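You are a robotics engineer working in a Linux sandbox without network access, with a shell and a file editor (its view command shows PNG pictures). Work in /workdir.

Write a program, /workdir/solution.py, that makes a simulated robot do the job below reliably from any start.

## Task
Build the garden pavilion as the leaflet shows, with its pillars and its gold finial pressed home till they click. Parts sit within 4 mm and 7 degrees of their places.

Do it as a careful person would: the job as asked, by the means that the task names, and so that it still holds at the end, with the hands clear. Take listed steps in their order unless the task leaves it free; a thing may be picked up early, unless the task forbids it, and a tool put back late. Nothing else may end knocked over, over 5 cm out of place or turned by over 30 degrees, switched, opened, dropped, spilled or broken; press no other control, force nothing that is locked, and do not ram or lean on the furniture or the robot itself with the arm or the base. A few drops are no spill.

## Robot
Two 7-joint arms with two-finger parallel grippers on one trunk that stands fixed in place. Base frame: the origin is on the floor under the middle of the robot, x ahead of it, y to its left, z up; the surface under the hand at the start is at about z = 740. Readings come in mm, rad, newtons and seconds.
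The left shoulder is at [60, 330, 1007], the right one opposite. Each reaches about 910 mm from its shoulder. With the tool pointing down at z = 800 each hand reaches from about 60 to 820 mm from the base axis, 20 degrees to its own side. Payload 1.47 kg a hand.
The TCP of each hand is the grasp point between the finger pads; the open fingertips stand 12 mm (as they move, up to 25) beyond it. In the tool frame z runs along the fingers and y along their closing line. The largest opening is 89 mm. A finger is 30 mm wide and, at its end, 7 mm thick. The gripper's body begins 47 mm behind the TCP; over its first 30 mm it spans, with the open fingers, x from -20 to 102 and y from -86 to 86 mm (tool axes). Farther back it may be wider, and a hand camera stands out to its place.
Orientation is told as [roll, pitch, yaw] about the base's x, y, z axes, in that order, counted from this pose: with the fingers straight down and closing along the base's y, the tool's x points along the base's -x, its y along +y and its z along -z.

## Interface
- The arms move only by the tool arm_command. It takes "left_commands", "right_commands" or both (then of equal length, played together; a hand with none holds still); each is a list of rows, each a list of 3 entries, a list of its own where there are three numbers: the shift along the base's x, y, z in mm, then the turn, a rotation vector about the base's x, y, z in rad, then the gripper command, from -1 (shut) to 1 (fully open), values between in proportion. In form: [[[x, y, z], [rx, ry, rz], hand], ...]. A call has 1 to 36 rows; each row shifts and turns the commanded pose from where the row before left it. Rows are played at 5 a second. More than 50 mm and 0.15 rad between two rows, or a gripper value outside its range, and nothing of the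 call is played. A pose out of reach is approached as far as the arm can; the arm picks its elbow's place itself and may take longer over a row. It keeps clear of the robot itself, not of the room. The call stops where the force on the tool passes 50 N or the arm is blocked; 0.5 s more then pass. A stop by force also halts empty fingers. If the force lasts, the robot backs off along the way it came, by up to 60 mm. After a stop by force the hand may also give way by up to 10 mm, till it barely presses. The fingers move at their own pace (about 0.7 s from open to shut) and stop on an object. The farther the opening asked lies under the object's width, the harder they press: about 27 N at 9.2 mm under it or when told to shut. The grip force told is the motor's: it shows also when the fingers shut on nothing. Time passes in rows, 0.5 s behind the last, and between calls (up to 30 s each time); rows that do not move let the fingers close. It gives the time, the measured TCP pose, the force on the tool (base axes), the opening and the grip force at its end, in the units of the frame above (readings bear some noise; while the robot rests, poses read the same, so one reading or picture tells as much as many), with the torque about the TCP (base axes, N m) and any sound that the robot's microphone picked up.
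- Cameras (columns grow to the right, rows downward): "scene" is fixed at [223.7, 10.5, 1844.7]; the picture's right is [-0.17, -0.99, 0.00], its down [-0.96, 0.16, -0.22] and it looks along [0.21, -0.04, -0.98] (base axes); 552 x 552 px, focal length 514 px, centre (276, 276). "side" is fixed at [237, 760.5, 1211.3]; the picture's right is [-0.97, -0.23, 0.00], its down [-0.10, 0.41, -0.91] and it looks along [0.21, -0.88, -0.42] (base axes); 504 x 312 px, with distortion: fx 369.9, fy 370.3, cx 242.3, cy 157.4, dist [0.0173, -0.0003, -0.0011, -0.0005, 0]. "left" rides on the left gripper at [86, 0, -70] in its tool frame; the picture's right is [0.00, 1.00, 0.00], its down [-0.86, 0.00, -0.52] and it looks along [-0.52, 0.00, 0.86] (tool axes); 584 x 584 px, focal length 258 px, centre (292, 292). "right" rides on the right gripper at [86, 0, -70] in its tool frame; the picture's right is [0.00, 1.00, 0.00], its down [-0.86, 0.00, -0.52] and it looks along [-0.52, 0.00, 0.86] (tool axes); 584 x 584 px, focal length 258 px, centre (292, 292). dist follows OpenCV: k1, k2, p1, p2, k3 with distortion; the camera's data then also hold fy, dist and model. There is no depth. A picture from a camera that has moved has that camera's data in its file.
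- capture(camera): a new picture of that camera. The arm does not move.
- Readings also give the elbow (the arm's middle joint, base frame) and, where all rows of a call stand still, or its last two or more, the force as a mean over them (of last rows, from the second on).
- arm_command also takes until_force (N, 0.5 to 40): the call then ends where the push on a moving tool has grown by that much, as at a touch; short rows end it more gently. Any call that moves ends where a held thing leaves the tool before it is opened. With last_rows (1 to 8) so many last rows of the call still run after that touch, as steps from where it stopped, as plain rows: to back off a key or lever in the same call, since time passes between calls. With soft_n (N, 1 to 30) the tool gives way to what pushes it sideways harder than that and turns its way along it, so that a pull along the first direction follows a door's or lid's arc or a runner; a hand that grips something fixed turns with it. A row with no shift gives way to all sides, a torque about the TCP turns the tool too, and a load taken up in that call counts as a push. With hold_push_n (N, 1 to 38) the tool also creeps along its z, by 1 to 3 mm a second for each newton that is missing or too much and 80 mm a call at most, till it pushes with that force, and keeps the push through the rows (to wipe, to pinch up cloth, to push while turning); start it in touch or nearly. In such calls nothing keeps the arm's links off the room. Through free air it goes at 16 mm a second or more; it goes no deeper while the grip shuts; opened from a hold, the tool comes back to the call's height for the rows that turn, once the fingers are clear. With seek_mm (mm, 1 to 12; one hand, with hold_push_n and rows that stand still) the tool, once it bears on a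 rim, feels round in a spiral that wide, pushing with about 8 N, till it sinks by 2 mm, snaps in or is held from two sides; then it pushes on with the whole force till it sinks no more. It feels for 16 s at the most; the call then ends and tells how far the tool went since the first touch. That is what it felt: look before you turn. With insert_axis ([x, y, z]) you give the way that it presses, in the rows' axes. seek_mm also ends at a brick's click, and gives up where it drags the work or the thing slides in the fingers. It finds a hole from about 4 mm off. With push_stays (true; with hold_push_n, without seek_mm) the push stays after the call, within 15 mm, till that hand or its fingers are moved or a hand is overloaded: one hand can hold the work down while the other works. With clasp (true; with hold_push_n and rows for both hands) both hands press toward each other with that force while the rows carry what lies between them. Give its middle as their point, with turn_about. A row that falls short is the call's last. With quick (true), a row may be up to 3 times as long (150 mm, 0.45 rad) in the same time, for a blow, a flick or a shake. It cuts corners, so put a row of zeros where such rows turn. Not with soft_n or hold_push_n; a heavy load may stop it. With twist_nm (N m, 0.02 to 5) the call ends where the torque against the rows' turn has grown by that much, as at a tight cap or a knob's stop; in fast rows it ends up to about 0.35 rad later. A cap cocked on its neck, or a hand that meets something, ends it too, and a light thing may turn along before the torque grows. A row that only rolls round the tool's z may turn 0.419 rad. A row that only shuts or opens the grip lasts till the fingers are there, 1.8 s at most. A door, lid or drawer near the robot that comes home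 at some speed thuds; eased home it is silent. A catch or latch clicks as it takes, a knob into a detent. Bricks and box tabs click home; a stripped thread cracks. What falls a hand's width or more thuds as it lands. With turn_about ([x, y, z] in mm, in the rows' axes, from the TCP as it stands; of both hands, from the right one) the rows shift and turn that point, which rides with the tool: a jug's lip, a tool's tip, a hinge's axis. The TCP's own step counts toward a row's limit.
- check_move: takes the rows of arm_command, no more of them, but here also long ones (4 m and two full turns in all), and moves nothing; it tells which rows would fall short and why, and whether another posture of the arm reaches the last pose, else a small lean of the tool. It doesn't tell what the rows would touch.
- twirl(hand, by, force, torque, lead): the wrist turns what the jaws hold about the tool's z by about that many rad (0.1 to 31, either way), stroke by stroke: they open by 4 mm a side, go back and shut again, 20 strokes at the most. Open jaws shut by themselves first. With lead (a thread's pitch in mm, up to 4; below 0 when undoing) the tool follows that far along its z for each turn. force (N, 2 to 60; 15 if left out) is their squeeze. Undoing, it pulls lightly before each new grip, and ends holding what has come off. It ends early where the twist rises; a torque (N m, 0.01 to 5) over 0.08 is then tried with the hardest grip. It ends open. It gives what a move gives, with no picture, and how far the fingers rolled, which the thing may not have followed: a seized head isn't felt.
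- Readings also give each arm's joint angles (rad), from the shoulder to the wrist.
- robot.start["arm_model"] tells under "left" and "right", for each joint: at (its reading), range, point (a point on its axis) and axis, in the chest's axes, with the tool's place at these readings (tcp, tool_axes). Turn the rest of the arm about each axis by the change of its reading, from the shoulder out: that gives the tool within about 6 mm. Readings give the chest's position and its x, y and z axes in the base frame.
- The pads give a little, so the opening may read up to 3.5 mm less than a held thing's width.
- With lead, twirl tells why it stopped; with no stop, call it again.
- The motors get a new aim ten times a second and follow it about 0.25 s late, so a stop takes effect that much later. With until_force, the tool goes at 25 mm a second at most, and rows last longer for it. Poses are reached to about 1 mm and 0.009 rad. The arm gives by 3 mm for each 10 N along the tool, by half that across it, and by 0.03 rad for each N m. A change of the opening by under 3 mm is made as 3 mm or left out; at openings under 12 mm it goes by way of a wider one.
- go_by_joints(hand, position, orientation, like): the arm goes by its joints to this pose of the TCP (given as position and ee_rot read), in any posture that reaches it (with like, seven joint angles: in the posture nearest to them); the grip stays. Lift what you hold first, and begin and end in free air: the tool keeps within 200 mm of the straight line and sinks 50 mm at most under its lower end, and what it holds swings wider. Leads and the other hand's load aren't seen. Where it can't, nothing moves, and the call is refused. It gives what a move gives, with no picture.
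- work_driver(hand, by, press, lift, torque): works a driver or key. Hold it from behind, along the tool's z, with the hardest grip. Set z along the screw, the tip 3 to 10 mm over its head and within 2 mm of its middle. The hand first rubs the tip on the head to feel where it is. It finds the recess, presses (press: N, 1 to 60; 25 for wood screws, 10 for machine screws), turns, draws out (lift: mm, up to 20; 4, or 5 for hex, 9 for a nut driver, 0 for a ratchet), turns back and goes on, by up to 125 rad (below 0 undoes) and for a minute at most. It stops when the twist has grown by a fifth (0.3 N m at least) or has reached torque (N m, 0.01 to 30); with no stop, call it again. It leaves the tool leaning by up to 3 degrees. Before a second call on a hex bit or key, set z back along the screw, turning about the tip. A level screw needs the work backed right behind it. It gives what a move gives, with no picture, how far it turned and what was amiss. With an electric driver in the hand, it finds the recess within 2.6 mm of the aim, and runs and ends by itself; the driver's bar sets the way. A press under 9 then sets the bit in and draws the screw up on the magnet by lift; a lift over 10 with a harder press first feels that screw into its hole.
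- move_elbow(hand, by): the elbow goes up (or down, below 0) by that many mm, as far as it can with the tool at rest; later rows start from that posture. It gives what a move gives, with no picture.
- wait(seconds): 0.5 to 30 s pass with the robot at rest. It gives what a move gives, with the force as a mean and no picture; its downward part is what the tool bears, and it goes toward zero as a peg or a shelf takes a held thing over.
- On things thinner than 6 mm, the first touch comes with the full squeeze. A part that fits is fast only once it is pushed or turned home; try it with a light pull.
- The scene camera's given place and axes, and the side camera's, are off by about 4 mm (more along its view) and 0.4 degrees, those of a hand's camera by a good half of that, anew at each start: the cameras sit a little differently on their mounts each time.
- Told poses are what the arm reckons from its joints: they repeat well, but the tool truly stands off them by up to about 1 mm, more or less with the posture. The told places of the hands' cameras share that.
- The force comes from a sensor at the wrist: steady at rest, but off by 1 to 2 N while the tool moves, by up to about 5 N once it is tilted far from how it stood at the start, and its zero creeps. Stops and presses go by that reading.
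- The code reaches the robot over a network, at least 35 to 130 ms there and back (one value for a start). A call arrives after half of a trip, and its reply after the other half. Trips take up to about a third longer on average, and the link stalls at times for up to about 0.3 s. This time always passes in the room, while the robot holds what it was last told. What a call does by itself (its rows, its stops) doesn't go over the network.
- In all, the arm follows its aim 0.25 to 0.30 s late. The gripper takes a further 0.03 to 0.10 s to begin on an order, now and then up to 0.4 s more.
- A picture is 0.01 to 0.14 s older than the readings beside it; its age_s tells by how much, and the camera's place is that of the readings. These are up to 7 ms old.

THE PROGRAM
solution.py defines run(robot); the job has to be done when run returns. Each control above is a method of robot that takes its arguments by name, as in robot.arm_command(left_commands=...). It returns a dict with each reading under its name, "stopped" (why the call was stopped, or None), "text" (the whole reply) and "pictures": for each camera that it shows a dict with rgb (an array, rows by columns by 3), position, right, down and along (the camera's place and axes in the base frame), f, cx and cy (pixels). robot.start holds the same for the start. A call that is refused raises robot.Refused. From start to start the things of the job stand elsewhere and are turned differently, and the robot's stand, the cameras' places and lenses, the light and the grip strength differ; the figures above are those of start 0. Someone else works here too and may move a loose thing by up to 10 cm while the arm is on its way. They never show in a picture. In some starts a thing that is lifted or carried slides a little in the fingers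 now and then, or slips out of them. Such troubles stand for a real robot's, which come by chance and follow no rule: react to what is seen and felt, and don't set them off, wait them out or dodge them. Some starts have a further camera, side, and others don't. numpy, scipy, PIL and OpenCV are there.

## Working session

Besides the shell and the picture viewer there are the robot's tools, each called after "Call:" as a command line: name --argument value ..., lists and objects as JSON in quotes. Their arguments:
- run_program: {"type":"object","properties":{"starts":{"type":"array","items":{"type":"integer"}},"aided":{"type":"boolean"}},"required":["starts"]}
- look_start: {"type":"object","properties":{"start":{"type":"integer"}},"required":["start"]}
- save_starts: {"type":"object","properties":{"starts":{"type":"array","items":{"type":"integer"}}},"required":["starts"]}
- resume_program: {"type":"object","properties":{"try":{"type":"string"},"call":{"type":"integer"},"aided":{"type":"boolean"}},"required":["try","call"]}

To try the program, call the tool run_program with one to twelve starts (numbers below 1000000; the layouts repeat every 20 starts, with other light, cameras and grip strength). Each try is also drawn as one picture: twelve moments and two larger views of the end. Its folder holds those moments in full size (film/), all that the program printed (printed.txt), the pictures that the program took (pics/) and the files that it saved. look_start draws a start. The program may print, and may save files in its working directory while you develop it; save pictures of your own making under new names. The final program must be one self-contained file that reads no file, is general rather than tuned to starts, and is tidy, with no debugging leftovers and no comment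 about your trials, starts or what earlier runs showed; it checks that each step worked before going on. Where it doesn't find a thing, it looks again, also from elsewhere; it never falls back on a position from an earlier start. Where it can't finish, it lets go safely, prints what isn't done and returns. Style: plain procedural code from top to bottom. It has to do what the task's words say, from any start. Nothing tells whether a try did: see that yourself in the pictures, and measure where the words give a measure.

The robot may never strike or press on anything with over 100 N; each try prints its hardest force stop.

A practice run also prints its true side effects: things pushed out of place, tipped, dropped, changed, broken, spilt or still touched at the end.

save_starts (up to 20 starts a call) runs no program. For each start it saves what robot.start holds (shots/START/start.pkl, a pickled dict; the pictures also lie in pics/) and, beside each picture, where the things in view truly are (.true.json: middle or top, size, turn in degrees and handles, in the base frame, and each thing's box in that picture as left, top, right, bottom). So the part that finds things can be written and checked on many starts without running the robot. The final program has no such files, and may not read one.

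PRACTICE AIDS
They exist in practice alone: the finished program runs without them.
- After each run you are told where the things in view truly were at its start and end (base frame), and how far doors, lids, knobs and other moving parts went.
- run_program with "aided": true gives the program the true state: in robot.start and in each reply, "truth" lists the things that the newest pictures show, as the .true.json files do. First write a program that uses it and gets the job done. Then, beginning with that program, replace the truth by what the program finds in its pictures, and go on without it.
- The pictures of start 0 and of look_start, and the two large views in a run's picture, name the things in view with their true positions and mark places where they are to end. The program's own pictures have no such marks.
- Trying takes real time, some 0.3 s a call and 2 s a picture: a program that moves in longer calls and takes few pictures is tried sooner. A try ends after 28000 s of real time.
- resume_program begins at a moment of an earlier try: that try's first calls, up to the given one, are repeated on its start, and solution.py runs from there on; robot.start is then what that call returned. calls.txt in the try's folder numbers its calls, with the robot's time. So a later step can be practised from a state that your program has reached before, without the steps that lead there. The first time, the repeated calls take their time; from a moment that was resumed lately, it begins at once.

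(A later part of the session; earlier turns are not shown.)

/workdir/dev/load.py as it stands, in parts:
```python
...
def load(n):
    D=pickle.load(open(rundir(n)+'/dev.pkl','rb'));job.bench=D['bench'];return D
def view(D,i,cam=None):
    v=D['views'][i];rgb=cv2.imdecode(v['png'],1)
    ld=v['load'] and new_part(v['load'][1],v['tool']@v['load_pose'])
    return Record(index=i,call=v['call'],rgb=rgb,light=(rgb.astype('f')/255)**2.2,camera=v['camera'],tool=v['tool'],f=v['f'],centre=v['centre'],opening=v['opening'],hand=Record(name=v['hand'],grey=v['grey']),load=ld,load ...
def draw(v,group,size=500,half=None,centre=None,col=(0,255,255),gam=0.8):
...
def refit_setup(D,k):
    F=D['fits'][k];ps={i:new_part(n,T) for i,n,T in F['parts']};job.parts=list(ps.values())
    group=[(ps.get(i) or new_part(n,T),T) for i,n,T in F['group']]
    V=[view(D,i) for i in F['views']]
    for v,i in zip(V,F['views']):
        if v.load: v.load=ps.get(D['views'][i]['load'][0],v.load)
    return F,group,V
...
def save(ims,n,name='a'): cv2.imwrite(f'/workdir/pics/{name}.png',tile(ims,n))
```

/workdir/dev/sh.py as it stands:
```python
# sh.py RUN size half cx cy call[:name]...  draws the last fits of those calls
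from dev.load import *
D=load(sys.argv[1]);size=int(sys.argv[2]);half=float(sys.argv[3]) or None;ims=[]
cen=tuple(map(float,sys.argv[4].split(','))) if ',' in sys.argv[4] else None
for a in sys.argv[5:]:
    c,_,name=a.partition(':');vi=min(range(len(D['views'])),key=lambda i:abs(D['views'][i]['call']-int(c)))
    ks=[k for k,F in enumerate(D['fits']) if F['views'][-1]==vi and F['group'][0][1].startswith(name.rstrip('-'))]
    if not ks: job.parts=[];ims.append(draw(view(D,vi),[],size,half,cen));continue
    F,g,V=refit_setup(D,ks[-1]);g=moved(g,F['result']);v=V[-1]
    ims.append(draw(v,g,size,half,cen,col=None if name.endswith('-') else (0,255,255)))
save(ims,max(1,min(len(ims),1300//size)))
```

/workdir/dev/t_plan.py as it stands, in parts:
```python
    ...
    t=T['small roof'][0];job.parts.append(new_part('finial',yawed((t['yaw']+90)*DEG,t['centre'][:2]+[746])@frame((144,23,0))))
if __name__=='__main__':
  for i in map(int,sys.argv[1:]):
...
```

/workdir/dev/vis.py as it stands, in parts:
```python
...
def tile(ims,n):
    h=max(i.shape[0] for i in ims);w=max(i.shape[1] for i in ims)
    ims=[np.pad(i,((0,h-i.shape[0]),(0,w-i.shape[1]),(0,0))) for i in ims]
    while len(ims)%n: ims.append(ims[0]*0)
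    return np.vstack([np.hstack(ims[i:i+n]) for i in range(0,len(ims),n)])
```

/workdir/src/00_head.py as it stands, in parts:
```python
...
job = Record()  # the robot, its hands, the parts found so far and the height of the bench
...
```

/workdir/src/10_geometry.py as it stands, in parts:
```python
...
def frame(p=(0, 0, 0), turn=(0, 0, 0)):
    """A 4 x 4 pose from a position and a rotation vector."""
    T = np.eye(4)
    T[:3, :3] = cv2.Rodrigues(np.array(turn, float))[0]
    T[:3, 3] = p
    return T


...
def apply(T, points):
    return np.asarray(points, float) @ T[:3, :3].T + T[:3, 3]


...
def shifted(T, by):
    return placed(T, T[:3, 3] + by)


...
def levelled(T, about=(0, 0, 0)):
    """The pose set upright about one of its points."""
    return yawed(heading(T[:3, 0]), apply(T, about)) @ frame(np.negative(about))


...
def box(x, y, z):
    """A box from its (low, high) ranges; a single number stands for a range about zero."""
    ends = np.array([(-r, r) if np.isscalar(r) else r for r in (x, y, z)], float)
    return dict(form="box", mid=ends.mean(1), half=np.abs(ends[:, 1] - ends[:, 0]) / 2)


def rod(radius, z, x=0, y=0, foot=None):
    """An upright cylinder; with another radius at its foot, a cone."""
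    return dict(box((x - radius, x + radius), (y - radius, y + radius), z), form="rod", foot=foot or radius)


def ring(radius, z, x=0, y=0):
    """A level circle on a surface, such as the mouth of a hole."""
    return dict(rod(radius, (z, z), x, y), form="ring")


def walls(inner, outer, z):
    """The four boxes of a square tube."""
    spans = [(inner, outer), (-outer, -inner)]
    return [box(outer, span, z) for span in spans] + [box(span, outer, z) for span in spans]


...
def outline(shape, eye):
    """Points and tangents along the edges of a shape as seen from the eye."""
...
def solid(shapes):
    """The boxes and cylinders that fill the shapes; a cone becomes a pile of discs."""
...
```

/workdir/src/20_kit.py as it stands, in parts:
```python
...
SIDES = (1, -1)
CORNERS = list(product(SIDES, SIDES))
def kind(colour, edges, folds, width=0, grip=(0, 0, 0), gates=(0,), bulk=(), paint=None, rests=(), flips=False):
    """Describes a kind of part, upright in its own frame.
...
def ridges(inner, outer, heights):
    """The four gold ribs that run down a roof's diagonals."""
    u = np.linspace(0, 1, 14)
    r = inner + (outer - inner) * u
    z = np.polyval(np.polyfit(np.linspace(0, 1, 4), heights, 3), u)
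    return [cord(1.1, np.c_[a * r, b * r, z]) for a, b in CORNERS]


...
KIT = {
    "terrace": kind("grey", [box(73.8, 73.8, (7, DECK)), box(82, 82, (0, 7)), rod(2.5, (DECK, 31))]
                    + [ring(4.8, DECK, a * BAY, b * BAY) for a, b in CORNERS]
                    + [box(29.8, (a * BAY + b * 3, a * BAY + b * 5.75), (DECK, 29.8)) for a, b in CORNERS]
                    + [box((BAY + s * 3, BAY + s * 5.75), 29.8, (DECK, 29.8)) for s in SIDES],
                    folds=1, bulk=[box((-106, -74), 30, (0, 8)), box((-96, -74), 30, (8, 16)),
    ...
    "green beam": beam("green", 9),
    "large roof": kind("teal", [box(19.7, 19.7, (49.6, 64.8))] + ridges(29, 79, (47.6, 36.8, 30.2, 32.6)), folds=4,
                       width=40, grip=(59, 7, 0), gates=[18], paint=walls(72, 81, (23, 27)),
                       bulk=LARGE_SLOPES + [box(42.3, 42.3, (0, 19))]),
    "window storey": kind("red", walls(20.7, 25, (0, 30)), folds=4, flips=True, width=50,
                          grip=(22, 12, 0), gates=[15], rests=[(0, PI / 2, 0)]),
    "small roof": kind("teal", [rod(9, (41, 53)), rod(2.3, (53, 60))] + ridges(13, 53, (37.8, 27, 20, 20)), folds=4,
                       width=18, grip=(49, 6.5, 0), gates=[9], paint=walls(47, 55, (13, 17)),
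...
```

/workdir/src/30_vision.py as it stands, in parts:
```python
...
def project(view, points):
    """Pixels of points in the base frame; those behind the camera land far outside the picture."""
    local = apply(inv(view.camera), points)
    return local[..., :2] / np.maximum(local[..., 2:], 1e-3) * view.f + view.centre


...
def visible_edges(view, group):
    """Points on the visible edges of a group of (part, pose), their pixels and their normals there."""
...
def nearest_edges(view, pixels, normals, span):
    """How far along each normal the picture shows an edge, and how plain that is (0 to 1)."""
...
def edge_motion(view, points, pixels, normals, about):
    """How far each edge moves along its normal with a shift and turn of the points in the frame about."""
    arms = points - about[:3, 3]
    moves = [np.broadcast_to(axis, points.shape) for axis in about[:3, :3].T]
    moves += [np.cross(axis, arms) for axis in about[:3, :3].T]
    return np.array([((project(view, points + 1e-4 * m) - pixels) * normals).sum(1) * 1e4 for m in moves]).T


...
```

```bash
cd /workdir && cat > dev/dims.py <<'E'
from dev.load import *
M={
'pillar':(lambda r,h,pr,ph,gr,gh:[rod(r,(0,h)),rod(pr,(h,ph)),rod(gr,(-gh,0))],[7.5,85,2.5,117,4.2,12]),
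'table':(lambda r,a,h,r1,r0:[rod(r,(a,h)),rod(r1,(0,a),foot=r0)],[17,18.6,27.8,7,8.8]),
'railing':(lambda a,b,h:[box(a,b,(0,h))],[41.5,2.5,34]),
'capital':(lambda r,h,f,i:[rod(r,(0,h),foot=f),ring(i,h),ring(i,0)],[10.8,12,9.3,3.1]),
'beam':(lambda a,b,h,r,x:[box(a,b,(0,h))]+[ring(r,z,s*x) for s in SIDES for z in (0,h)],[68,7,11,3.4,50]),
'terrace':(lambda a,h0,b,d,r,g,i,o,gh,bay:[box(a,a,(h0,d)),box(b,b,(0,h0)),rod(2.5,(d,31))]+[ring(r,d,p*bay,q*bay) for p,q in CORNERS]+[box(g,(p*bay+q*i,p*bay+q*o),(d,gh)) for p,q in CORNERS]+[box((bay+s*i,bay+s*o),g,(d,gh)) for s in SIDES],[73.8,7,82,24,4.8,29.8,3,5.75,29.8,50]),
'large roof':(lambda a,z0,z1,h0,h1,h2,h3:[box(a,a,(z0,z1))]+ridges(29,79,(h0,h1,h2,h3)),[19.7,49.6,64.8,47.6,36.8,30.2,32.6]),
'small roof':(lambda a,z0,z1,b,z2,h0,h1,h2,h3:[rod(a,(z0,z1)),rod(b,(z1,z2))]+ridges(13,53,(h0,h1,h2,h3)),[9,41,53,2.3,60,37.8,27,20,20]),
'window storey':(lambda a,b,h:walls(a,b,(0,h)),[20.7,25,30]),
'finial':(lambda r,h,f,r2,h2,t,z0,z1,r3:[rod(r,(0,h),foot=f),rod(r2,(h,h2),foot=r),rod(t,(z0,z1),foot=r3)],[9.45,11.8,9,4.4,17.5,.8,21.8,31,6.4]),
}
def solve(name,run,sel,sig=1.,cap=14):
    fn,x0=M[name];x0=np.array(x0,float)+1e-3;x=x0.copy();D=load(run);S=[]
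    ks=[k for k,F in enumerate(D['fits']) if name in F['group'][0][1] and sel(F,D)]
    for k in ks[::max(1,len(ks)//cap)]:
        F,g,V=refit_setup(D,k)
        for v,(c,t) in zip(V,F['cams']): v.camera,v.tool=c,t
        S.append([g[0][0],F['result'],V,job.parts,np.zeros(6)])
    if not S: return
    doubt=np.array([2,2,2,.01,.01,.02])
    def setk(p,x): e=fn(*x);p.kind=Record(**{**vars(KIT[p.name]),'edges':e,'solids':solid(e)+KIT[p.name].solids[len(solid(KIT[p.name].edges)):]})
    def pts(p,T,v): return np.vstack([apply(T,outline(s,apply(inv(T),v.camera[:3,3]))[0]) for s in p.kind.edges])
    for it in range(4):
        B=[]
        for p,T,V,parts,ch in S:
            job.parts=parts;about=frame(apply(T,p.kind.middle));Tm=about@frame(ch[:3],ch[3:])@inv(about)@T;J=[];r=[];w=[]
            for v in V:
                setk(p,x);P,px,n=visible_edges(v,[(p,Tm)])
                if len(P)<6: continue
                A=pts(p,Tm,v);idx=np.array([np.abs(A-q).sum(1).argmin() for q in P]);jd=[]
                for i in range(len(x)):
                    y=x.copy();y[i]+=1e-6;setk(p,y);A2=pts(p,Tm,v)
                    jd.append(((project(v,A2[idx])-px)*n).sum(1)*1e6 if len(A2)==len(A) else 0*px[:,0])
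                o,pl=nearest_edges(v,px,n,2.5);J.append(np.c_[edge_motion(v,P,px,n,about),np.array(jd).T]);r.append(o);w.append(pl)
            B.append((np.vstack(J),np.concatenate(r),np.concatenate(w)))
        N=6*len(S)+len(x);dx=np.zeros(N)
        for _ in range(5):
            H=np.diag(np.r_[np.tile(doubt,len(S)),sig+0*x]**-2.);gr=-H@np.r_[np.concatenate([s[4] for s in S]),x-x0];res=[]
            for j,(J,r,w) in enumerate(B):
                ii=np.r_[6*j+np.arange(6),6*len(S)+np.arange(len(x))];e=r-J@dx[ii];ww=4*w/(1+(e/.7)**2)**2;res.append((abs(e)<.75)*w)
                H[np.ix_(ii,ii)]+=J.T@(J*ww[:,None]);gr[ii]+=J.T@(ww*r)
            dx=np.linalg.solve(H,gr)
        for j,s in enumerate(S): s[4]+=dx[6*j:6*j+6]
        x+=dx[6*len(S):]
    print(name,run,len(S),x,'share',np.concatenate(res).mean().round(2),'dpose',np.mean([s[4] for s in S],0)[:3])
if __name__=='__main__':
    for name in sys.argv[1].split(','):
        for run in sys.argv[2:]:
            if name=='terrace': solve(name,run,lambda F,D:len(F['group'])<=3 and F['share']>.8 and F['call']>12);continue
            solve(name,run,lambda F,D:len(F['views'])>=2 and F['share']>.65)
            solve(name,run,lambda F,D:len(F['views'])==1 and F['doubt'][1]==1 and F['share']>.5)
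E
python3 dev/dims.py pillar,table,railing,capital,beam,terrace 11.6 11.1 11.9
```

```text
pillar 11.6 16 [  7.47  84.89   2.63 116.89   3.29  11.13] share 0.8 dpose [0.08 0.01 0.38]
pillar 11.6 16 [  7.39  86.18   2.73 117.3    4.    11.41] share 0.72 dpose [ 0.18 -0.17  0.07]
pillar 11.1 17 [  7.36  84.69   2.61 115.92   4.71  11.78] share 0.76 dpose [-0.15 -0.29  0.75]
pillar 11.1 15 [  7.31  86.21   2.7  116.94   4.27  10.82] share 0.67 dpose [ 0.19 -0.12  0.03]
pillar 11.9 15 [  7.41  85.07   2.61 116.79   3.34  12.54] share 0.86 dpose [-0.02 -0.12  0.66]
pillar 11.9 24 [  7.4   86.04   2.68 116.86   4.19  11.02] share 0.7 dpose [ 0.07 -0.03  0.02]
table 11.6 3 [16.73 18.83 27.77  7.05  8.96] share 0.91 dpose [ 0.12 -0.09  0.35]
table 11.6 4 [16.97 18.56 27.54  7.29  9.05] share 0.88 dpose [-0.18  0.04  0.1 ]
table 11.1 3 [16.74 18.87 27.76  7.12  8.83] share 0.87 dpose [ 0.04 -0.09  0.36]
table 11.1 6 [16.85 18.5  27.86  7.    8.96] share 0.79 dpose [-0.04  0.01  0.02]
table 11.9 3 [16.76 18.67 27.73  7.15  8.77] share 0.93 dpose [ 0.08 -0.05  0.41]
table 11.9 8 [16.94 18.65 27.77  7.    8.9 ] share 0.82 dpose [-0.01  0.02  0.02]
railing 11.6 9 [41.39  2.41 33.46] share 0.91 dpose [ 0.05 -0.02  0.49]
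railing 11.6 18 [41.57  2.46 33.62] share 0.95 dpose [-0.16  0.07  0.17]
railing 11.1 9 [41.31  2.3  34.14] share 0.82 dpose [ 0.05 -0.04 -0.1 ]
railing 11.1 17 [41.53  2.44 33.76] share 0.94 dpose [-0.14  0.05  0.1 ]
railing 11.9 9 [41.38  2.39 33.63] share 0.89 dpose [-0.02  0.    0.29]
railing 11.9 27 [41.48  2.46 33.8 ] share 0.95 dpose [-0.09  0.04  0.08]
capital 11.6 12 [10.99 10.02 10.53  3.  ] share 0.96 dpose [-0.06  0.04  1.82]
capital 11.6 21 [11.01  9.46 10.99  3.07] share 0.73 dpose [-0.98  0.78  1.2 ]
capital 11.1 13 [10.95  9.78 10.69  2.9 ] share 0.91 dpose [-0.04 -0.02  2.14]
capital 11.1 16 [11.04  9.61 10.95  3.09] share 0.91 dpose [-0.92 -0.45  1.03]
capital 11.9 10 [10.97 10.08 10.47  2.98] share 0.94 dpose [-0.04 -0.01  1.74]
capital 11.9 18 [11.02  9.51 10.91  3.09] share 0.75 dpose [-0.82  0.07  1.09]
beam 11.6 14 [67.8   6.94 11.1   3.44 50.02] share 0.87 dpose [ 0.05 -0.01 -0.03]
beam 11.6 23 [67.33  6.93 12.2   3.43 49.71] share 0.95 dpose [ 0.4  -0.18 -0.61]
beam 11.1 16 [67.78  6.92 10.72  3.31 49.95] share 0.95 dpose [0.03 0.   0.31]
beam 11.1 25 [67.21  6.88 12.42  3.41 49.75] share 0.95 dpose [ 0.38  0.43 -0.72]
beam 11.9 5 [67.77  6.88 10.98  3.32 49.96] share 0.91 dpose [0.06 0.01 0.05]
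terrace 11.6 15 [73.9   7.29 81.86 24.05  4.86 29.83  3.05  5.74 29.82 50.06] share 0.93 dpose [-0.04  0.01 -0.22]
terrace 11.1 24 [73.86  7.28 81.78 23.86  4.8  29.95  3.05  5.7  29.67 50.04] share 0.87 dpose [ 0.    0.02 -0.02]
terrace 11.9 17 [73.92  7.71 81.84 24.14  4.84 29.84  3.05  5.73 29.91 50.07] share 0.9 dpose [-0.04  0.   -0.28]
```

```bash
cd /workdir && cat > /tmp/v.py <<'E'
from dev.load import *
D=load('11.6');ims=[]
def vi(c): return min(range(len(D['views'])),key=lambda i:abs(D['views'][i]['call']-c))
for col in (None,(0,255,255)):
  for c,half in ((83,None),(398,None),(510,None)):
    i=vi(c);v=view(D,i);print(v.call,v.load.name);job.parts=[v.load]
    ims.append(draw(v,[(v.load,v.load.pose)],430,half,col=col))
save(ims,3)
E
cp /tmp/v.py dev/v.py; python3 dev/v.py
```

```text
82 pillar
397 capital
509 blue beam
82 pillar
397 capital
509 blue beam
```

View /workdir/pics/a.png

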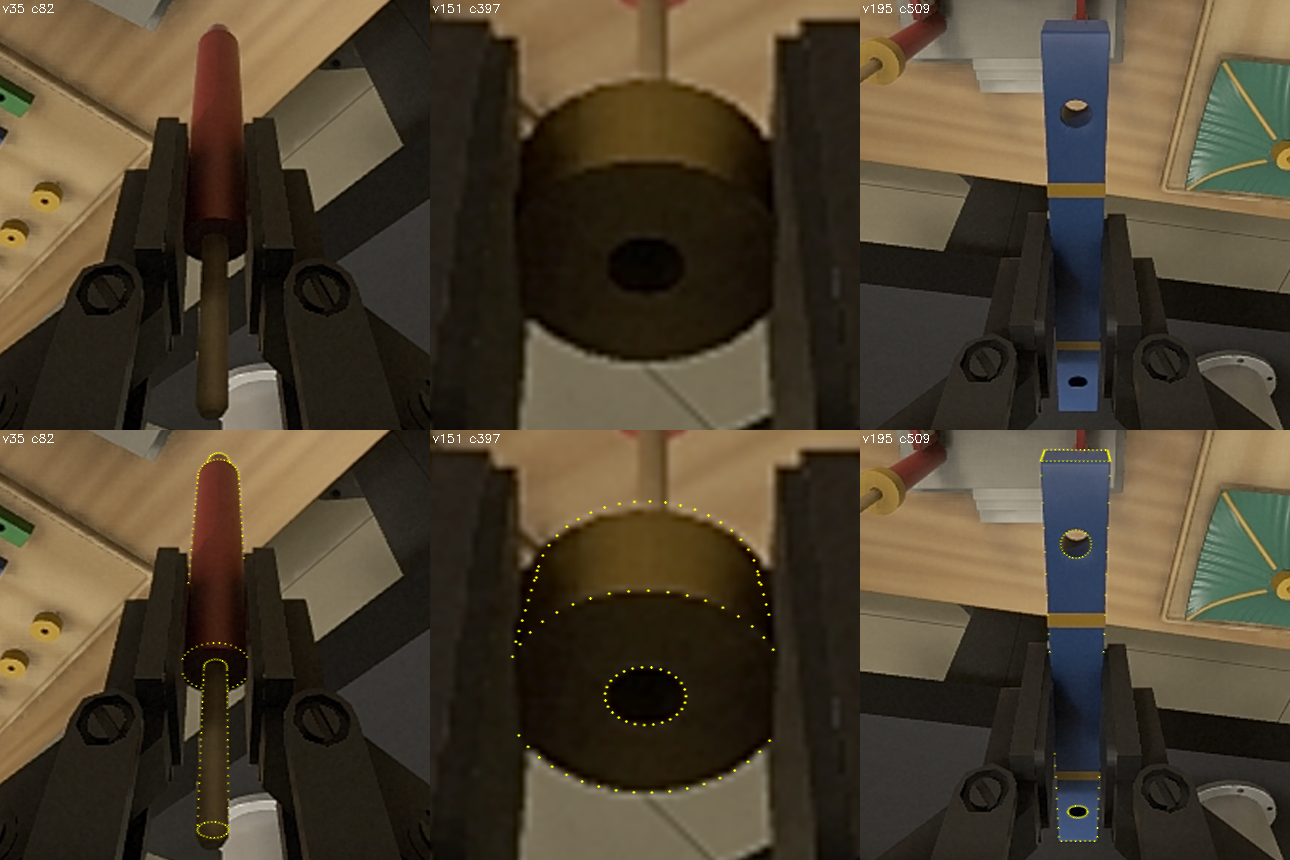

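```bash
cd /workdir && cat > dev/v.py <<'E'
from dev.load import *
D=load('11.6');ims=[];C=[]
for k,F in enumerate(D['fits']):
    if F['group'][0][1]=='terrace' and 416<F['call']<500:
        v=D['views'][F['views'][0]];M=F['result']@inv(F['group'][0][2])
        for _,n,T in F['group']:
            if n=='capital':
                p=apply(M@T,[0,0,6]);d=p-v['camera'][:3,3];px=project(Record(**v),p)
                if 20<px.min() and px.max()<560 and abs(px[0]-292)>60: C.append((-d[2]/norm(d),F['views'][0],px,norm(d)))
C.sort(key=lambda c:c[0])
for s,i,px,d in C[:24:4]: print(s,d);ims.append(draw(view(D,i),[],330,38,px))
save(ims,3)
E
python3 dev/v.py
```

```text
0.5544916995744708 220.9198209376171
0.5850876331397273 220.1270766489574
0.6023872538520426 223.07663300028014
0.6660637552278919 245.0793587806067
0.804605676031523 158.3014227619536
0.8112335779027565 165.217828113591
```

View /workdir/pics/a.png

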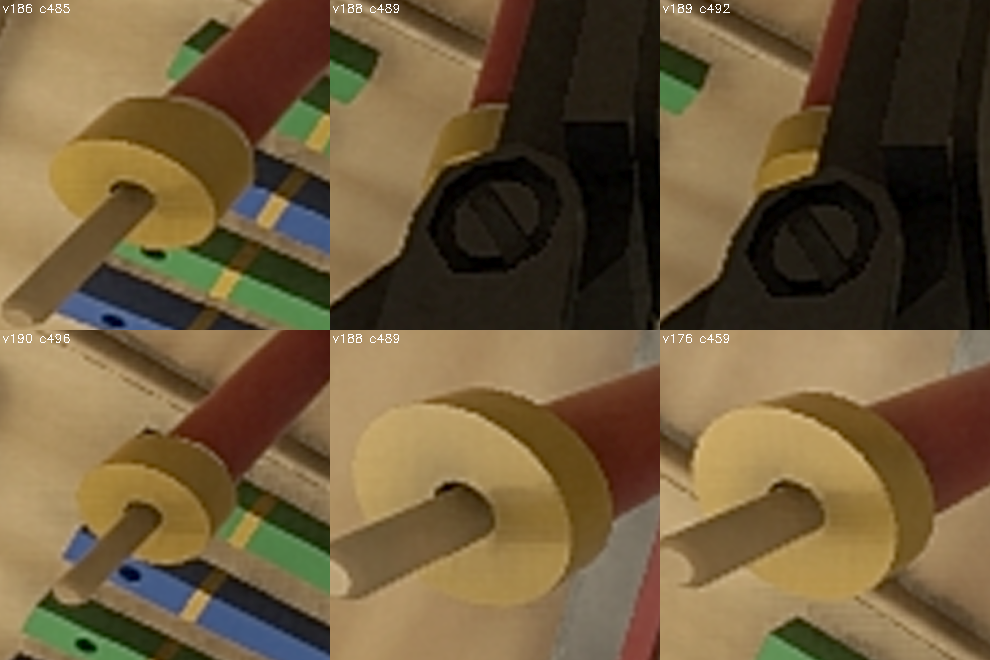

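```bash
cd /workdir && python3 - <<'E'
s=open('dev/dims.py').read()
s=s.replace("'pillar':(lambda r,h,pr,ph,gr,gh:[rod(r,(0,h)),rod(pr,(h,ph)),rod(gr,(-gh,0))],[7.5,85,2.5,117,4.2,12]),","'pillar':(lambda r,h,pr,ph,tr,th,gr,gh:[rod(r,(0,h)),rod(pr,(h,ph)),rod(gr,(-gh,0)),rod(tr,(ph,th),foot=pr)],[7.45,85,2.65,116,1.6,118.5,4.2,11]),")
s=s.replace("'capital':(lambda r,h,f,i:[rod(r,(0,h),foot=f),ring(i,h),ring(i,0)],[10.8,12,9.3,3.1]),","'capital':(lambda r,h,i:[rod(r,(h,12)),ring(i,12)],[11,2.4,3.1]),")
s=s.replace("'solids':solid(e)+KIT[p.name].solids[len(solid(KIT[p.name].edges)):]","'solids':solid(e)+KIT[p.name].solids[len(solid(KIT[p.name].edges)):]")
s=s.replace("        S.append([g[0][0]","""        if F['doubt'][:3].tolist()==[.5,.5,1]:
            G=next((G for G in D['fits'][k:k+4] if G['doubt'][1]==1),None)
            if G is None: continue
            v=view(D,G['views'][0]);v.load=g[0][0];c=G['change']*(0,1,0,1,0,1);ab=shifted(G['axes'],apply(G['group'][0][2],g[0][0].kind.middle)-G['axes'][:3,3])
            Mv=inv(ab@frame(c[:3],c[3:])@inv(ab));v.camera=Mv@v.camera;v.tool=Mv@v.tool;V.append(v)
        S.append([g[0][0]""")
s=s.replace("S.append([g[0][0],F['result']","S.append([g[0][0],levelled(F['result'],g[0][0].kind.middle)").replace("doubt=np.array([2,2,2,.01,.01,.02])","doubt=np.array([2,2,2,.002,.002,.02])")
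s=s.replace("            solve(name,run,lambda F,D:len(F['views'])>=2 and F['share']>.65)\n            solve(name,run,lambda F,D:len(F['views'])==1 and F['doubt'][1]==1 and F['share']>.5)","            solve(name,run,lambda F,D:F['doubt'][:3].tolist()==[.5,.5,1] and F['share']>.6)\n            solve(name,run,lambda F,D:F['doubt'][:3].tolist()==[1,1,1.5] and F['share']>.6)")
s=s.replace("'dpose',np.mean([s[4] for s in S],0)[:3])","'z',np.array([s[1][2,3]+s[4][2]-job.bench for s in S]))")
open('dev/dims.py','w').write(s)
E
python3 dev/dims.py pillar,table,railing,capital,beam 11.6 11.1 11.9 11.4
```

```text
pillar 11.6 4 [  7.46  85.62   2.69 116.07   1.8  118.77   2.64   9.89] share 0.77 z [17.67 17.68 17.47 17.58]
pillar 11.6 4 [  7.44  85.69   2.71 114.99   1.79 118.84   4.2   11.  ] share 0.8 z [23.78 23.85 23.87 23.99]
pillar 11.1 4 [  7.37  84.99   2.73 115.58   1.81 117.95   2.66   9.84] share 0.71 z [18.42 18.41 18.19 18.02]
pillar 11.1 4 [  7.39  85.38   2.72 116.37   1.81 118.24   4.2   11.  ] share 0.77 z [23.37 23.73 24.45 24.03]
pillar 11.9 4 [  7.42  85.1    2.73 115.28   1.79 118.08   2.61  10.14] share 0.82 z [18.11 18.33 18.3  18.15]
pillar 11.9 4 [  7.43  85.59   2.7  115.17   1.78 118.81   4.2   11.  ] share 0.81 z [23.71 23.57 24.15 23.92]
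pillar 11.4 4 [  7.4   85.33   2.71 115.48   1.8  118.39   3.65   8.18] share 0.79 z [17.79 17.98 17.86 18.1 ]
pillar 11.4 4 [  7.41  85.56   2.69 115.51   1.81 118.73   4.2   11.  ] share 0.82 z [23.77 23.91 23.62 23.69]
table 11.6 1 [16.73 18.87 27.55  7.    8.92] share 0.9 z [6.27]
table 11.6 1 [16.8  18.86 27.66  7.    8.8 ] share 0.98 z [24.13]
table 11.1 1 [16.74 19.02 28.05  7.    8.75] share 0.8 z [5.54]
table 11.1 1 [16.79 18.87 27.67  7.    8.8 ] share 0.97 z [23.7]
table 11.9 1 [16.82 19.   27.65  7.    8.88] share 0.85 z [5.82]
table 11.9 1 [16.8  18.77 27.74  7.    8.8 ] share 0.97 z [24.17]
table 11.4 1 [16.78 19.04 27.85  7.    8.88] share 0.89 z [5.57]
table 11.4 1 [16.75 18.8  27.74  7.    8.8 ] share 0.92 z [24.2]
railing 11.6 3 [41.39  2.47 33.32] share 0.9 z [6.87 7.03 6.74]
railing 11.6 3 [41.35  2.25 34.19] share 0.92 z [24.3  22.3  23.41]
railing 11.1 3 [41.5   2.46 33.01] share 0.83 z [6.72 6.82 6.85]
railing 11.1 3 [41.52  2.13 34.13] share 0.97 z [22.52 23.67 21.92]
railing 11.9 3 [41.37  2.48 33.65] share 0.88 z [6.71 6.51 6.34]
railing 11.9 3 [41.28  2.11 34.32] share 0.97 z [23.18 23.45 23.68]
railing 11.4 3 [41.52  2.41 33.18] share 0.87 z [6.59 6.74 6.75]
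railing 11.4 3 [41.3   2.09 34.24] share 0.95 z [23.49 23.79 22.55]
capital 11.6 4 [10.97  2.96  3.03] share 0.86 z [6.53 0.29 6.18 5.76]
capital 11.6 4 [10.99  2.9   3.08] share 0.96 z [109.24 108.34 108.85 109.13]
capital 11.1 4 [10.96  2.87  3.  ] share 0.8 z [5.84 5.71 0.11 6.07]
capital 11.1 4 [10.99  3.    3.1 ] share 0.92 z [107.32 108.54 108.86 108.74]
capital 11.9 4 [10.98  2.9   3.02] share 0.8 z [6.08 6.7  6.33 0.16]
capital 11.9 3 [11.01  2.79  3.1 ] share 0.89 z [108.69 109.22 108.88]
capital 11.4 2 [10.99  3.06  3.02] share 0.81 z [5.37 6.08]
capital 11.4 1 [10.99  3.06  2.96] share 0.96 z [108.08]
beam 11.6 4 [67.52  6.89 11.68  3.42 49.86] share 0.93 z [5.42 5.76 6.09 5.75]
beam 11.6 4 [67.91  6.98 11.47  3.49 50.11] share 0.95 z [120.14 120.43 131.29 131.16]
beam 11.1 4 [67.69  6.91 12.26  3.4  49.95] share 0.87 z [4.69 4.46 3.99 4.36]
beam 11.1 4 [67.72  6.97 12.49  3.47 50.09] share 0.93 z [119.13 119.6  129.51 129.32]
```

```bash
cd /workdir && W=150 ./lg 11.9 314 345 all | sed -E 's/wide.*//; s/\{.until_force.: (.)\}/u\1/; s/changed by as much.*//'; python3 dev/sh.py 11.9 600 0 - 321:terrace 428:terrace
```

```text
[314] . l 36 u3 t 483.1 [479.4 -25.5 851.] err [0.3 -0.3 -0.5] [1. 1. -1.] F [-0.3 -0.4 0.] w 4.8 
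[315] . l 21 u3 t 488.0 [479.6 -25.1 825.7] err [0.5 0.1 0.1] [1. 1. -1.] F [-0.1 -0.3 0.] w 4.8 
[315] lowered [0. 0.] 3 [18.06 0.62] [-0.1 -0.3 0.]
[316] load 0.0 [0. 0. 0. -0. 0. -0.] 
[316] building 0.693 [-0.15 0.12 0.53] [0.71 0.13 0.67]
[316] line up 11.601 1.037
[317] . l 3 u4 t 489.5 [478.5 -26. 822.1] err [-0.5 -0.3 -0.1] [4. -1. -2.] F [-0.2 -0.4 0.2] w 4.8 
[318] load 0.0 [-0. 0. 0. -0. -0. -0.] 
[318] building 0.683 [0.12 -0.07 0.12] [-0.07 0.16 -1.16]
[318] line up 8.124 0.663
[319] . l 3 u4 t 491.1 [479.6 -26. 819.2] err [0.5 -0.2 0.3] [4. -1. -1.] F [0. -0.2 0.4] w 4.8 
[320] load 0.0 [0. -0. 0. 0. -0. 0.] 
[320] building 0.673 [-0.36 0.11 0.05] [0.15 0.39 0.32]
[320] line up 4.611 0.751
[321] . l 3 t 492.6 [478.4 -25.6 829.2] err [-0.4 0.1 -0.1] [0. 7. -1.] F [-0.3 -0.4 -0.3] w 4.8 
[322] . l 3 u4 t 493.9 [478.3 -25.5 825.8] err [-0.5 0.2 0.] [-1. -2. -1.] F [0. -0.4 -0.2] w 4.8 
[323] load 0.0 [0. 0. -0. 0. 0. 0.] 
[323] building 0.692 [0.12 -0.03 0.07] [0.11 -0.34 0.07]
[323] line up 11.642 0.347
[324] . l 19 u3 t 497.2 [478.9 -25.3 813.7] err [0.4 0.2 10.3] [2. 1. 0.] F [-0.4 -0.4 0.4] w 4.8 STOP 12 
[324] lowered [0. 0.] 3 [5.34 0.39] [-0.4 -0.4 0.4]
[325] load 0.0 [-0. -0. 0. 0. -0. 0.] 
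[325] building 0.691 [0.27 -0.07 1.16] [-0.49 -0.9 0.61]
[326] . l 4 t 498.9 [478.9 -25.5 822.6] err [-0.2 -0.3 0.1] [1. -0. 0.] F [-0.2 -0.2 -0.2] w 4.8 
[327] load 0.0 [-0. 0. -0. 0. -0. 0.] 
[327] building 0.615 [-0.31 -0.11 -0.31] [-0.81 1.52 -0.34]
[327] line up 7.12 0.151
[328] . l 16 u3 t 502.0 [478.8 -25.1 813.3] err [0.1 0.5 9.1] [2. 1. 0.] F [-0.1 0.3 0.4] w 4.8 STOP 11 
[328] lowered [0. 0.] 3 [4.12 0.72] [-0.1 0.3 0.4]
[329] load 0.0 [0. 0. -0. 0. -0. -0.] 
[329] building 0.643 [0.12 -0.01 -1.01] [0.25 -0.25 -0.04]
[330] . l 4 t 503.7 [479.2 -25.9 823.4] err [0.3 -0.8 0.2] [1. -0. 0.] F [-0.1 -0.3 -0.4] w 4.8 
[331] load 0.0 [-0. -0. -0. -0. -0. 0.] 
[331] building 0.673 [-0.13 0.22 0.01] [0.8 -0.08 0.4]
[331] line up 9.304 0.667
[332] . l 3 u4 t 505.3 [479.7 -25.5 819.8] err [0.1 0.2 -0.2] [-1. -2. -2.] F [-0.4 -0.4 -0.1] w 4.8 
[333] load 0.0 [0. 0. -0. 0. -0. -0.] 
[333] building 0.64 [0.22 -0.18 0.11] [-0.7 -0.01 -0.42]
[333] line up 5.445 0.256
[334] . l 14 u3 t 507.6 [479.9 -25.4 813.6] err [-0.1 0.4 10.3] [2. 0. 0.] F [-0.2 0. 0.2] w 4.8 STOP 7 
[334] lowered [0.8 0.] 3 [5.35 0.36] [-0.2 0. 0.2]
[335] load 0.0 [0. -0. -0. 0. 0. -0.] 
[335] building 0.681 [-0.1 0.13 -0.18] [0.43 -0.24 -0.31]
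[336] . l 4 t 509.4 [479.4 -25.5 822.5] err [-0.4 -0.2 0.2] [1. 0. 0.] F [-0.3 -0.6 -0.1] w 4.8 
[337] load 0.0 [0. 0. -0. -0. 0. -0.] 
[337] building 0.661 [-0.24 -0.04 0.03] [0. 0.3 0.16]
[337] line up 8.339 1.681
[338] . l 3 u4 t 510.9 [478.6 -25.9 819.] err [0.7 -0.2 -0.] [-0. -2. -1.] F [-0.2 -0.4 -0.1] w 4.8 
[339] load 0.0 [-0. 0. 0. -0. -0. -0.] 
[339] building 0.685 [0.39 -0.11 0.41] [0.02 -0.37 -0.39]
[339] line up 4.794 0.48
[340] . l 3 t 512.5 [477.9 -25.7 829.5] err [-0.5 0.1 -0.1] [9. 5. 8.] F [-0.4 -0.3 0.] w 4.8 
[341] . l 3 u4 t 513.7 [478.2 -25.8 826.] err [-0.2 0. -0.1] [-1. -2. -1.] F [-0.1 -0.2 0.] w 4.8 
[342] load 0.0 [0. 0. 0. 0. -0. -0.] 
[342] building 0.679 [-0.03 -0.02 0.69] [-0.64 -0.5 -0.14]
[342] line up 10.221 0.179
[343] . l 18 u3 t 517.1 [478.6 -25.4 813.6] err [0.3 0.2 9.4] [1. 1. -0.] F [0. -0.1 0.4] w 4.8 STOP 12 
[343] lowered [-0.8 0.] 3 [4.42 0.51] [0. -0.1 0.4]
[344] load 0.0 [0. -0. 0. 0. 0. 0.] 
[344] building 0.669 [-0.28 0.24 -0.89] [0.24 0.66 -0.19]
[345] . l 4 t 518.9 [477.9 -25.9 824.3] err [-0.5 -0.4 0.7] [0. 0. -0.] F [-0.5 -0.4 -0.6] w 4.8 
```

View /workdir/pics/a.png

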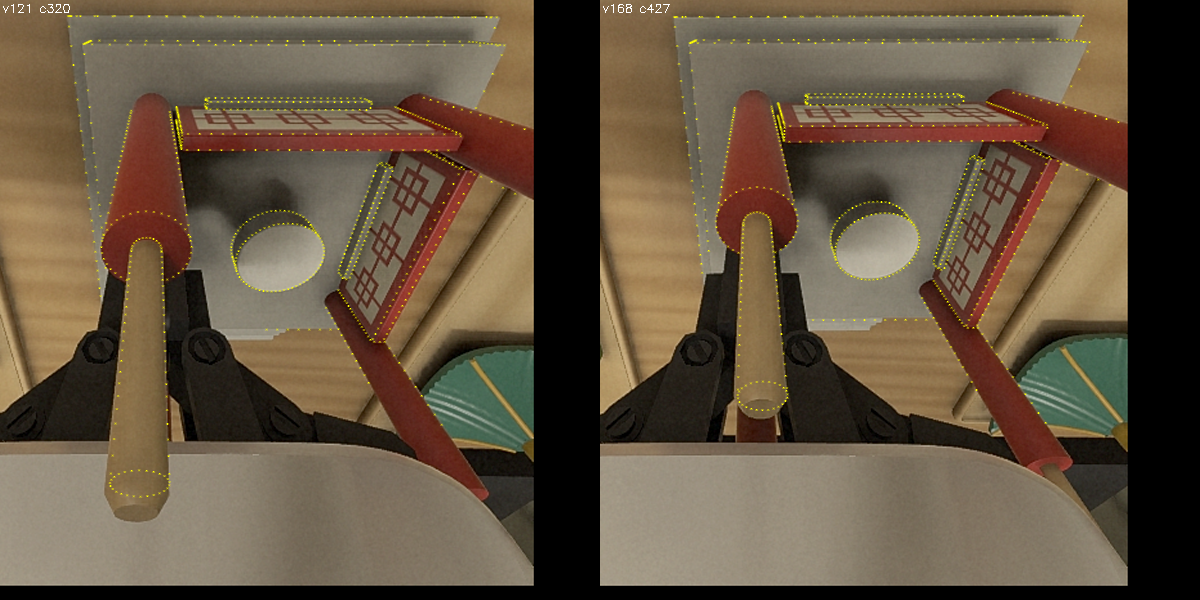

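```bash
cd /workdir && for s in 6 1 4 9; do ./lg 11.$s | grep " load " | tr -d '[]' | awk -v s=$s '$3>0 && ($11-$3>0.13 || $3<0.5) {print s, $0}' | head -8; done; python3 dev/dims.py "large roof" 11.6 11.1; python3 dev/sh.py 11.6 600 0 - 610:large 610:terrace
```

```text
6 397 load 0.424 -0.15 0.03 -0.14 -0.04 -0.21 0. wide 0.482 -1.97 0.01 1.45 0.01 -1.6 0.
6 403 load 0.497 -0.15 0.02 -0.15 -0.06 -0.27 0. wide 0.544 -1.8 0. 1.29 -0.02 -1.61 0.
6 408 load 0.49 -0.11 0.04 -0.16 -0.03 -0.22 0. wide 0.531 -1.85 0.02 1.35 -0.03 -1.6 0.
6 448 load 0.491 -0.1 -0.39 -0.2 -0.28 -0.59 -0. wide 0.491 -1.09 -0.39 0.66 -0.22 -1.54 0.
6 454 load 0.493 -0.12 -0.38 -0.2 -0.26 -0.64 -0. wide 0.483 -0.89 -0.38 0.47 -0.24 -1.48 0.
6 456 load 0.48 -0.11 -0.4 -0.2 -0.25 -0.63 -0. wide 0.483 -0.99 -0.4 0.56 -0.22 -1.54 0.
1 500 load 0.493 0.29 0.54 0.31 0.1 -0.56 0. wide 0.527 -0.68 0.48 1.23 0.1 -1.43 -0.
1 546 load 0.767 -0.03 -0.26 0.64 -0.07 0.63 -0.26 wide 0.902 -0.35 -0.3 1.75 -0.2 -0.33 -0.33
4 209 load 0.492 -0.1 0.75 -0.11 0.71 -0.41 0.01 wide 0.581 1.68 0.69 -2.23 0.62 -1.29 0.
9 522 load 0.492 0.35 0.28 0.36 0.12 -0.49 0. wide 0.499 -0.16 0.27 0.87 0.09 -1.03 0.
9 528 load 0.486 0.38 0.27 0.35 0.02 -0.46 0. wide 0.463 0.11 0.26 0.62 0.01 -0.8 0.
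9 530 load 0.48 0.38 0.29 0.35 -0.02 -0.47 0. wide 0.474 0.18 0.29 0.55 -0.03 -0.76 -0.
9 532 load 0.441 0.37 0.28 0.35 0.07 -0.44 0. wide 0.426 0.12 0.27 0.61 0.03 -0.76 0.
9 537 load 0.499 0.39 0.29 0.34 0.11 -0.4 0. wide 0.502 0.37 0.28 0.38 0.09 -0.51 0.
9 551 load 0.412 0.34 0.26 0.37 0.07 -0.48 0. wide 0.46 -0.53 0.25 1.23 0.08 -1.3 0.
9 572 load 0.474 0.45 0.28 0.29 -0.01 -0.38 0. wide 0.463 1.05 0.29 -0.28 -0.03 -0.04 -0.
large roof 11.6 1 [19.77 50.62 64.41 47.45 36.42 29.4  33.35] share 0.8 z [7.47]
large roof 11.1 1 [19.72 49.89 64.27 47.69 36.66 30.04 33.02] share 0.82 z [5.59]
```

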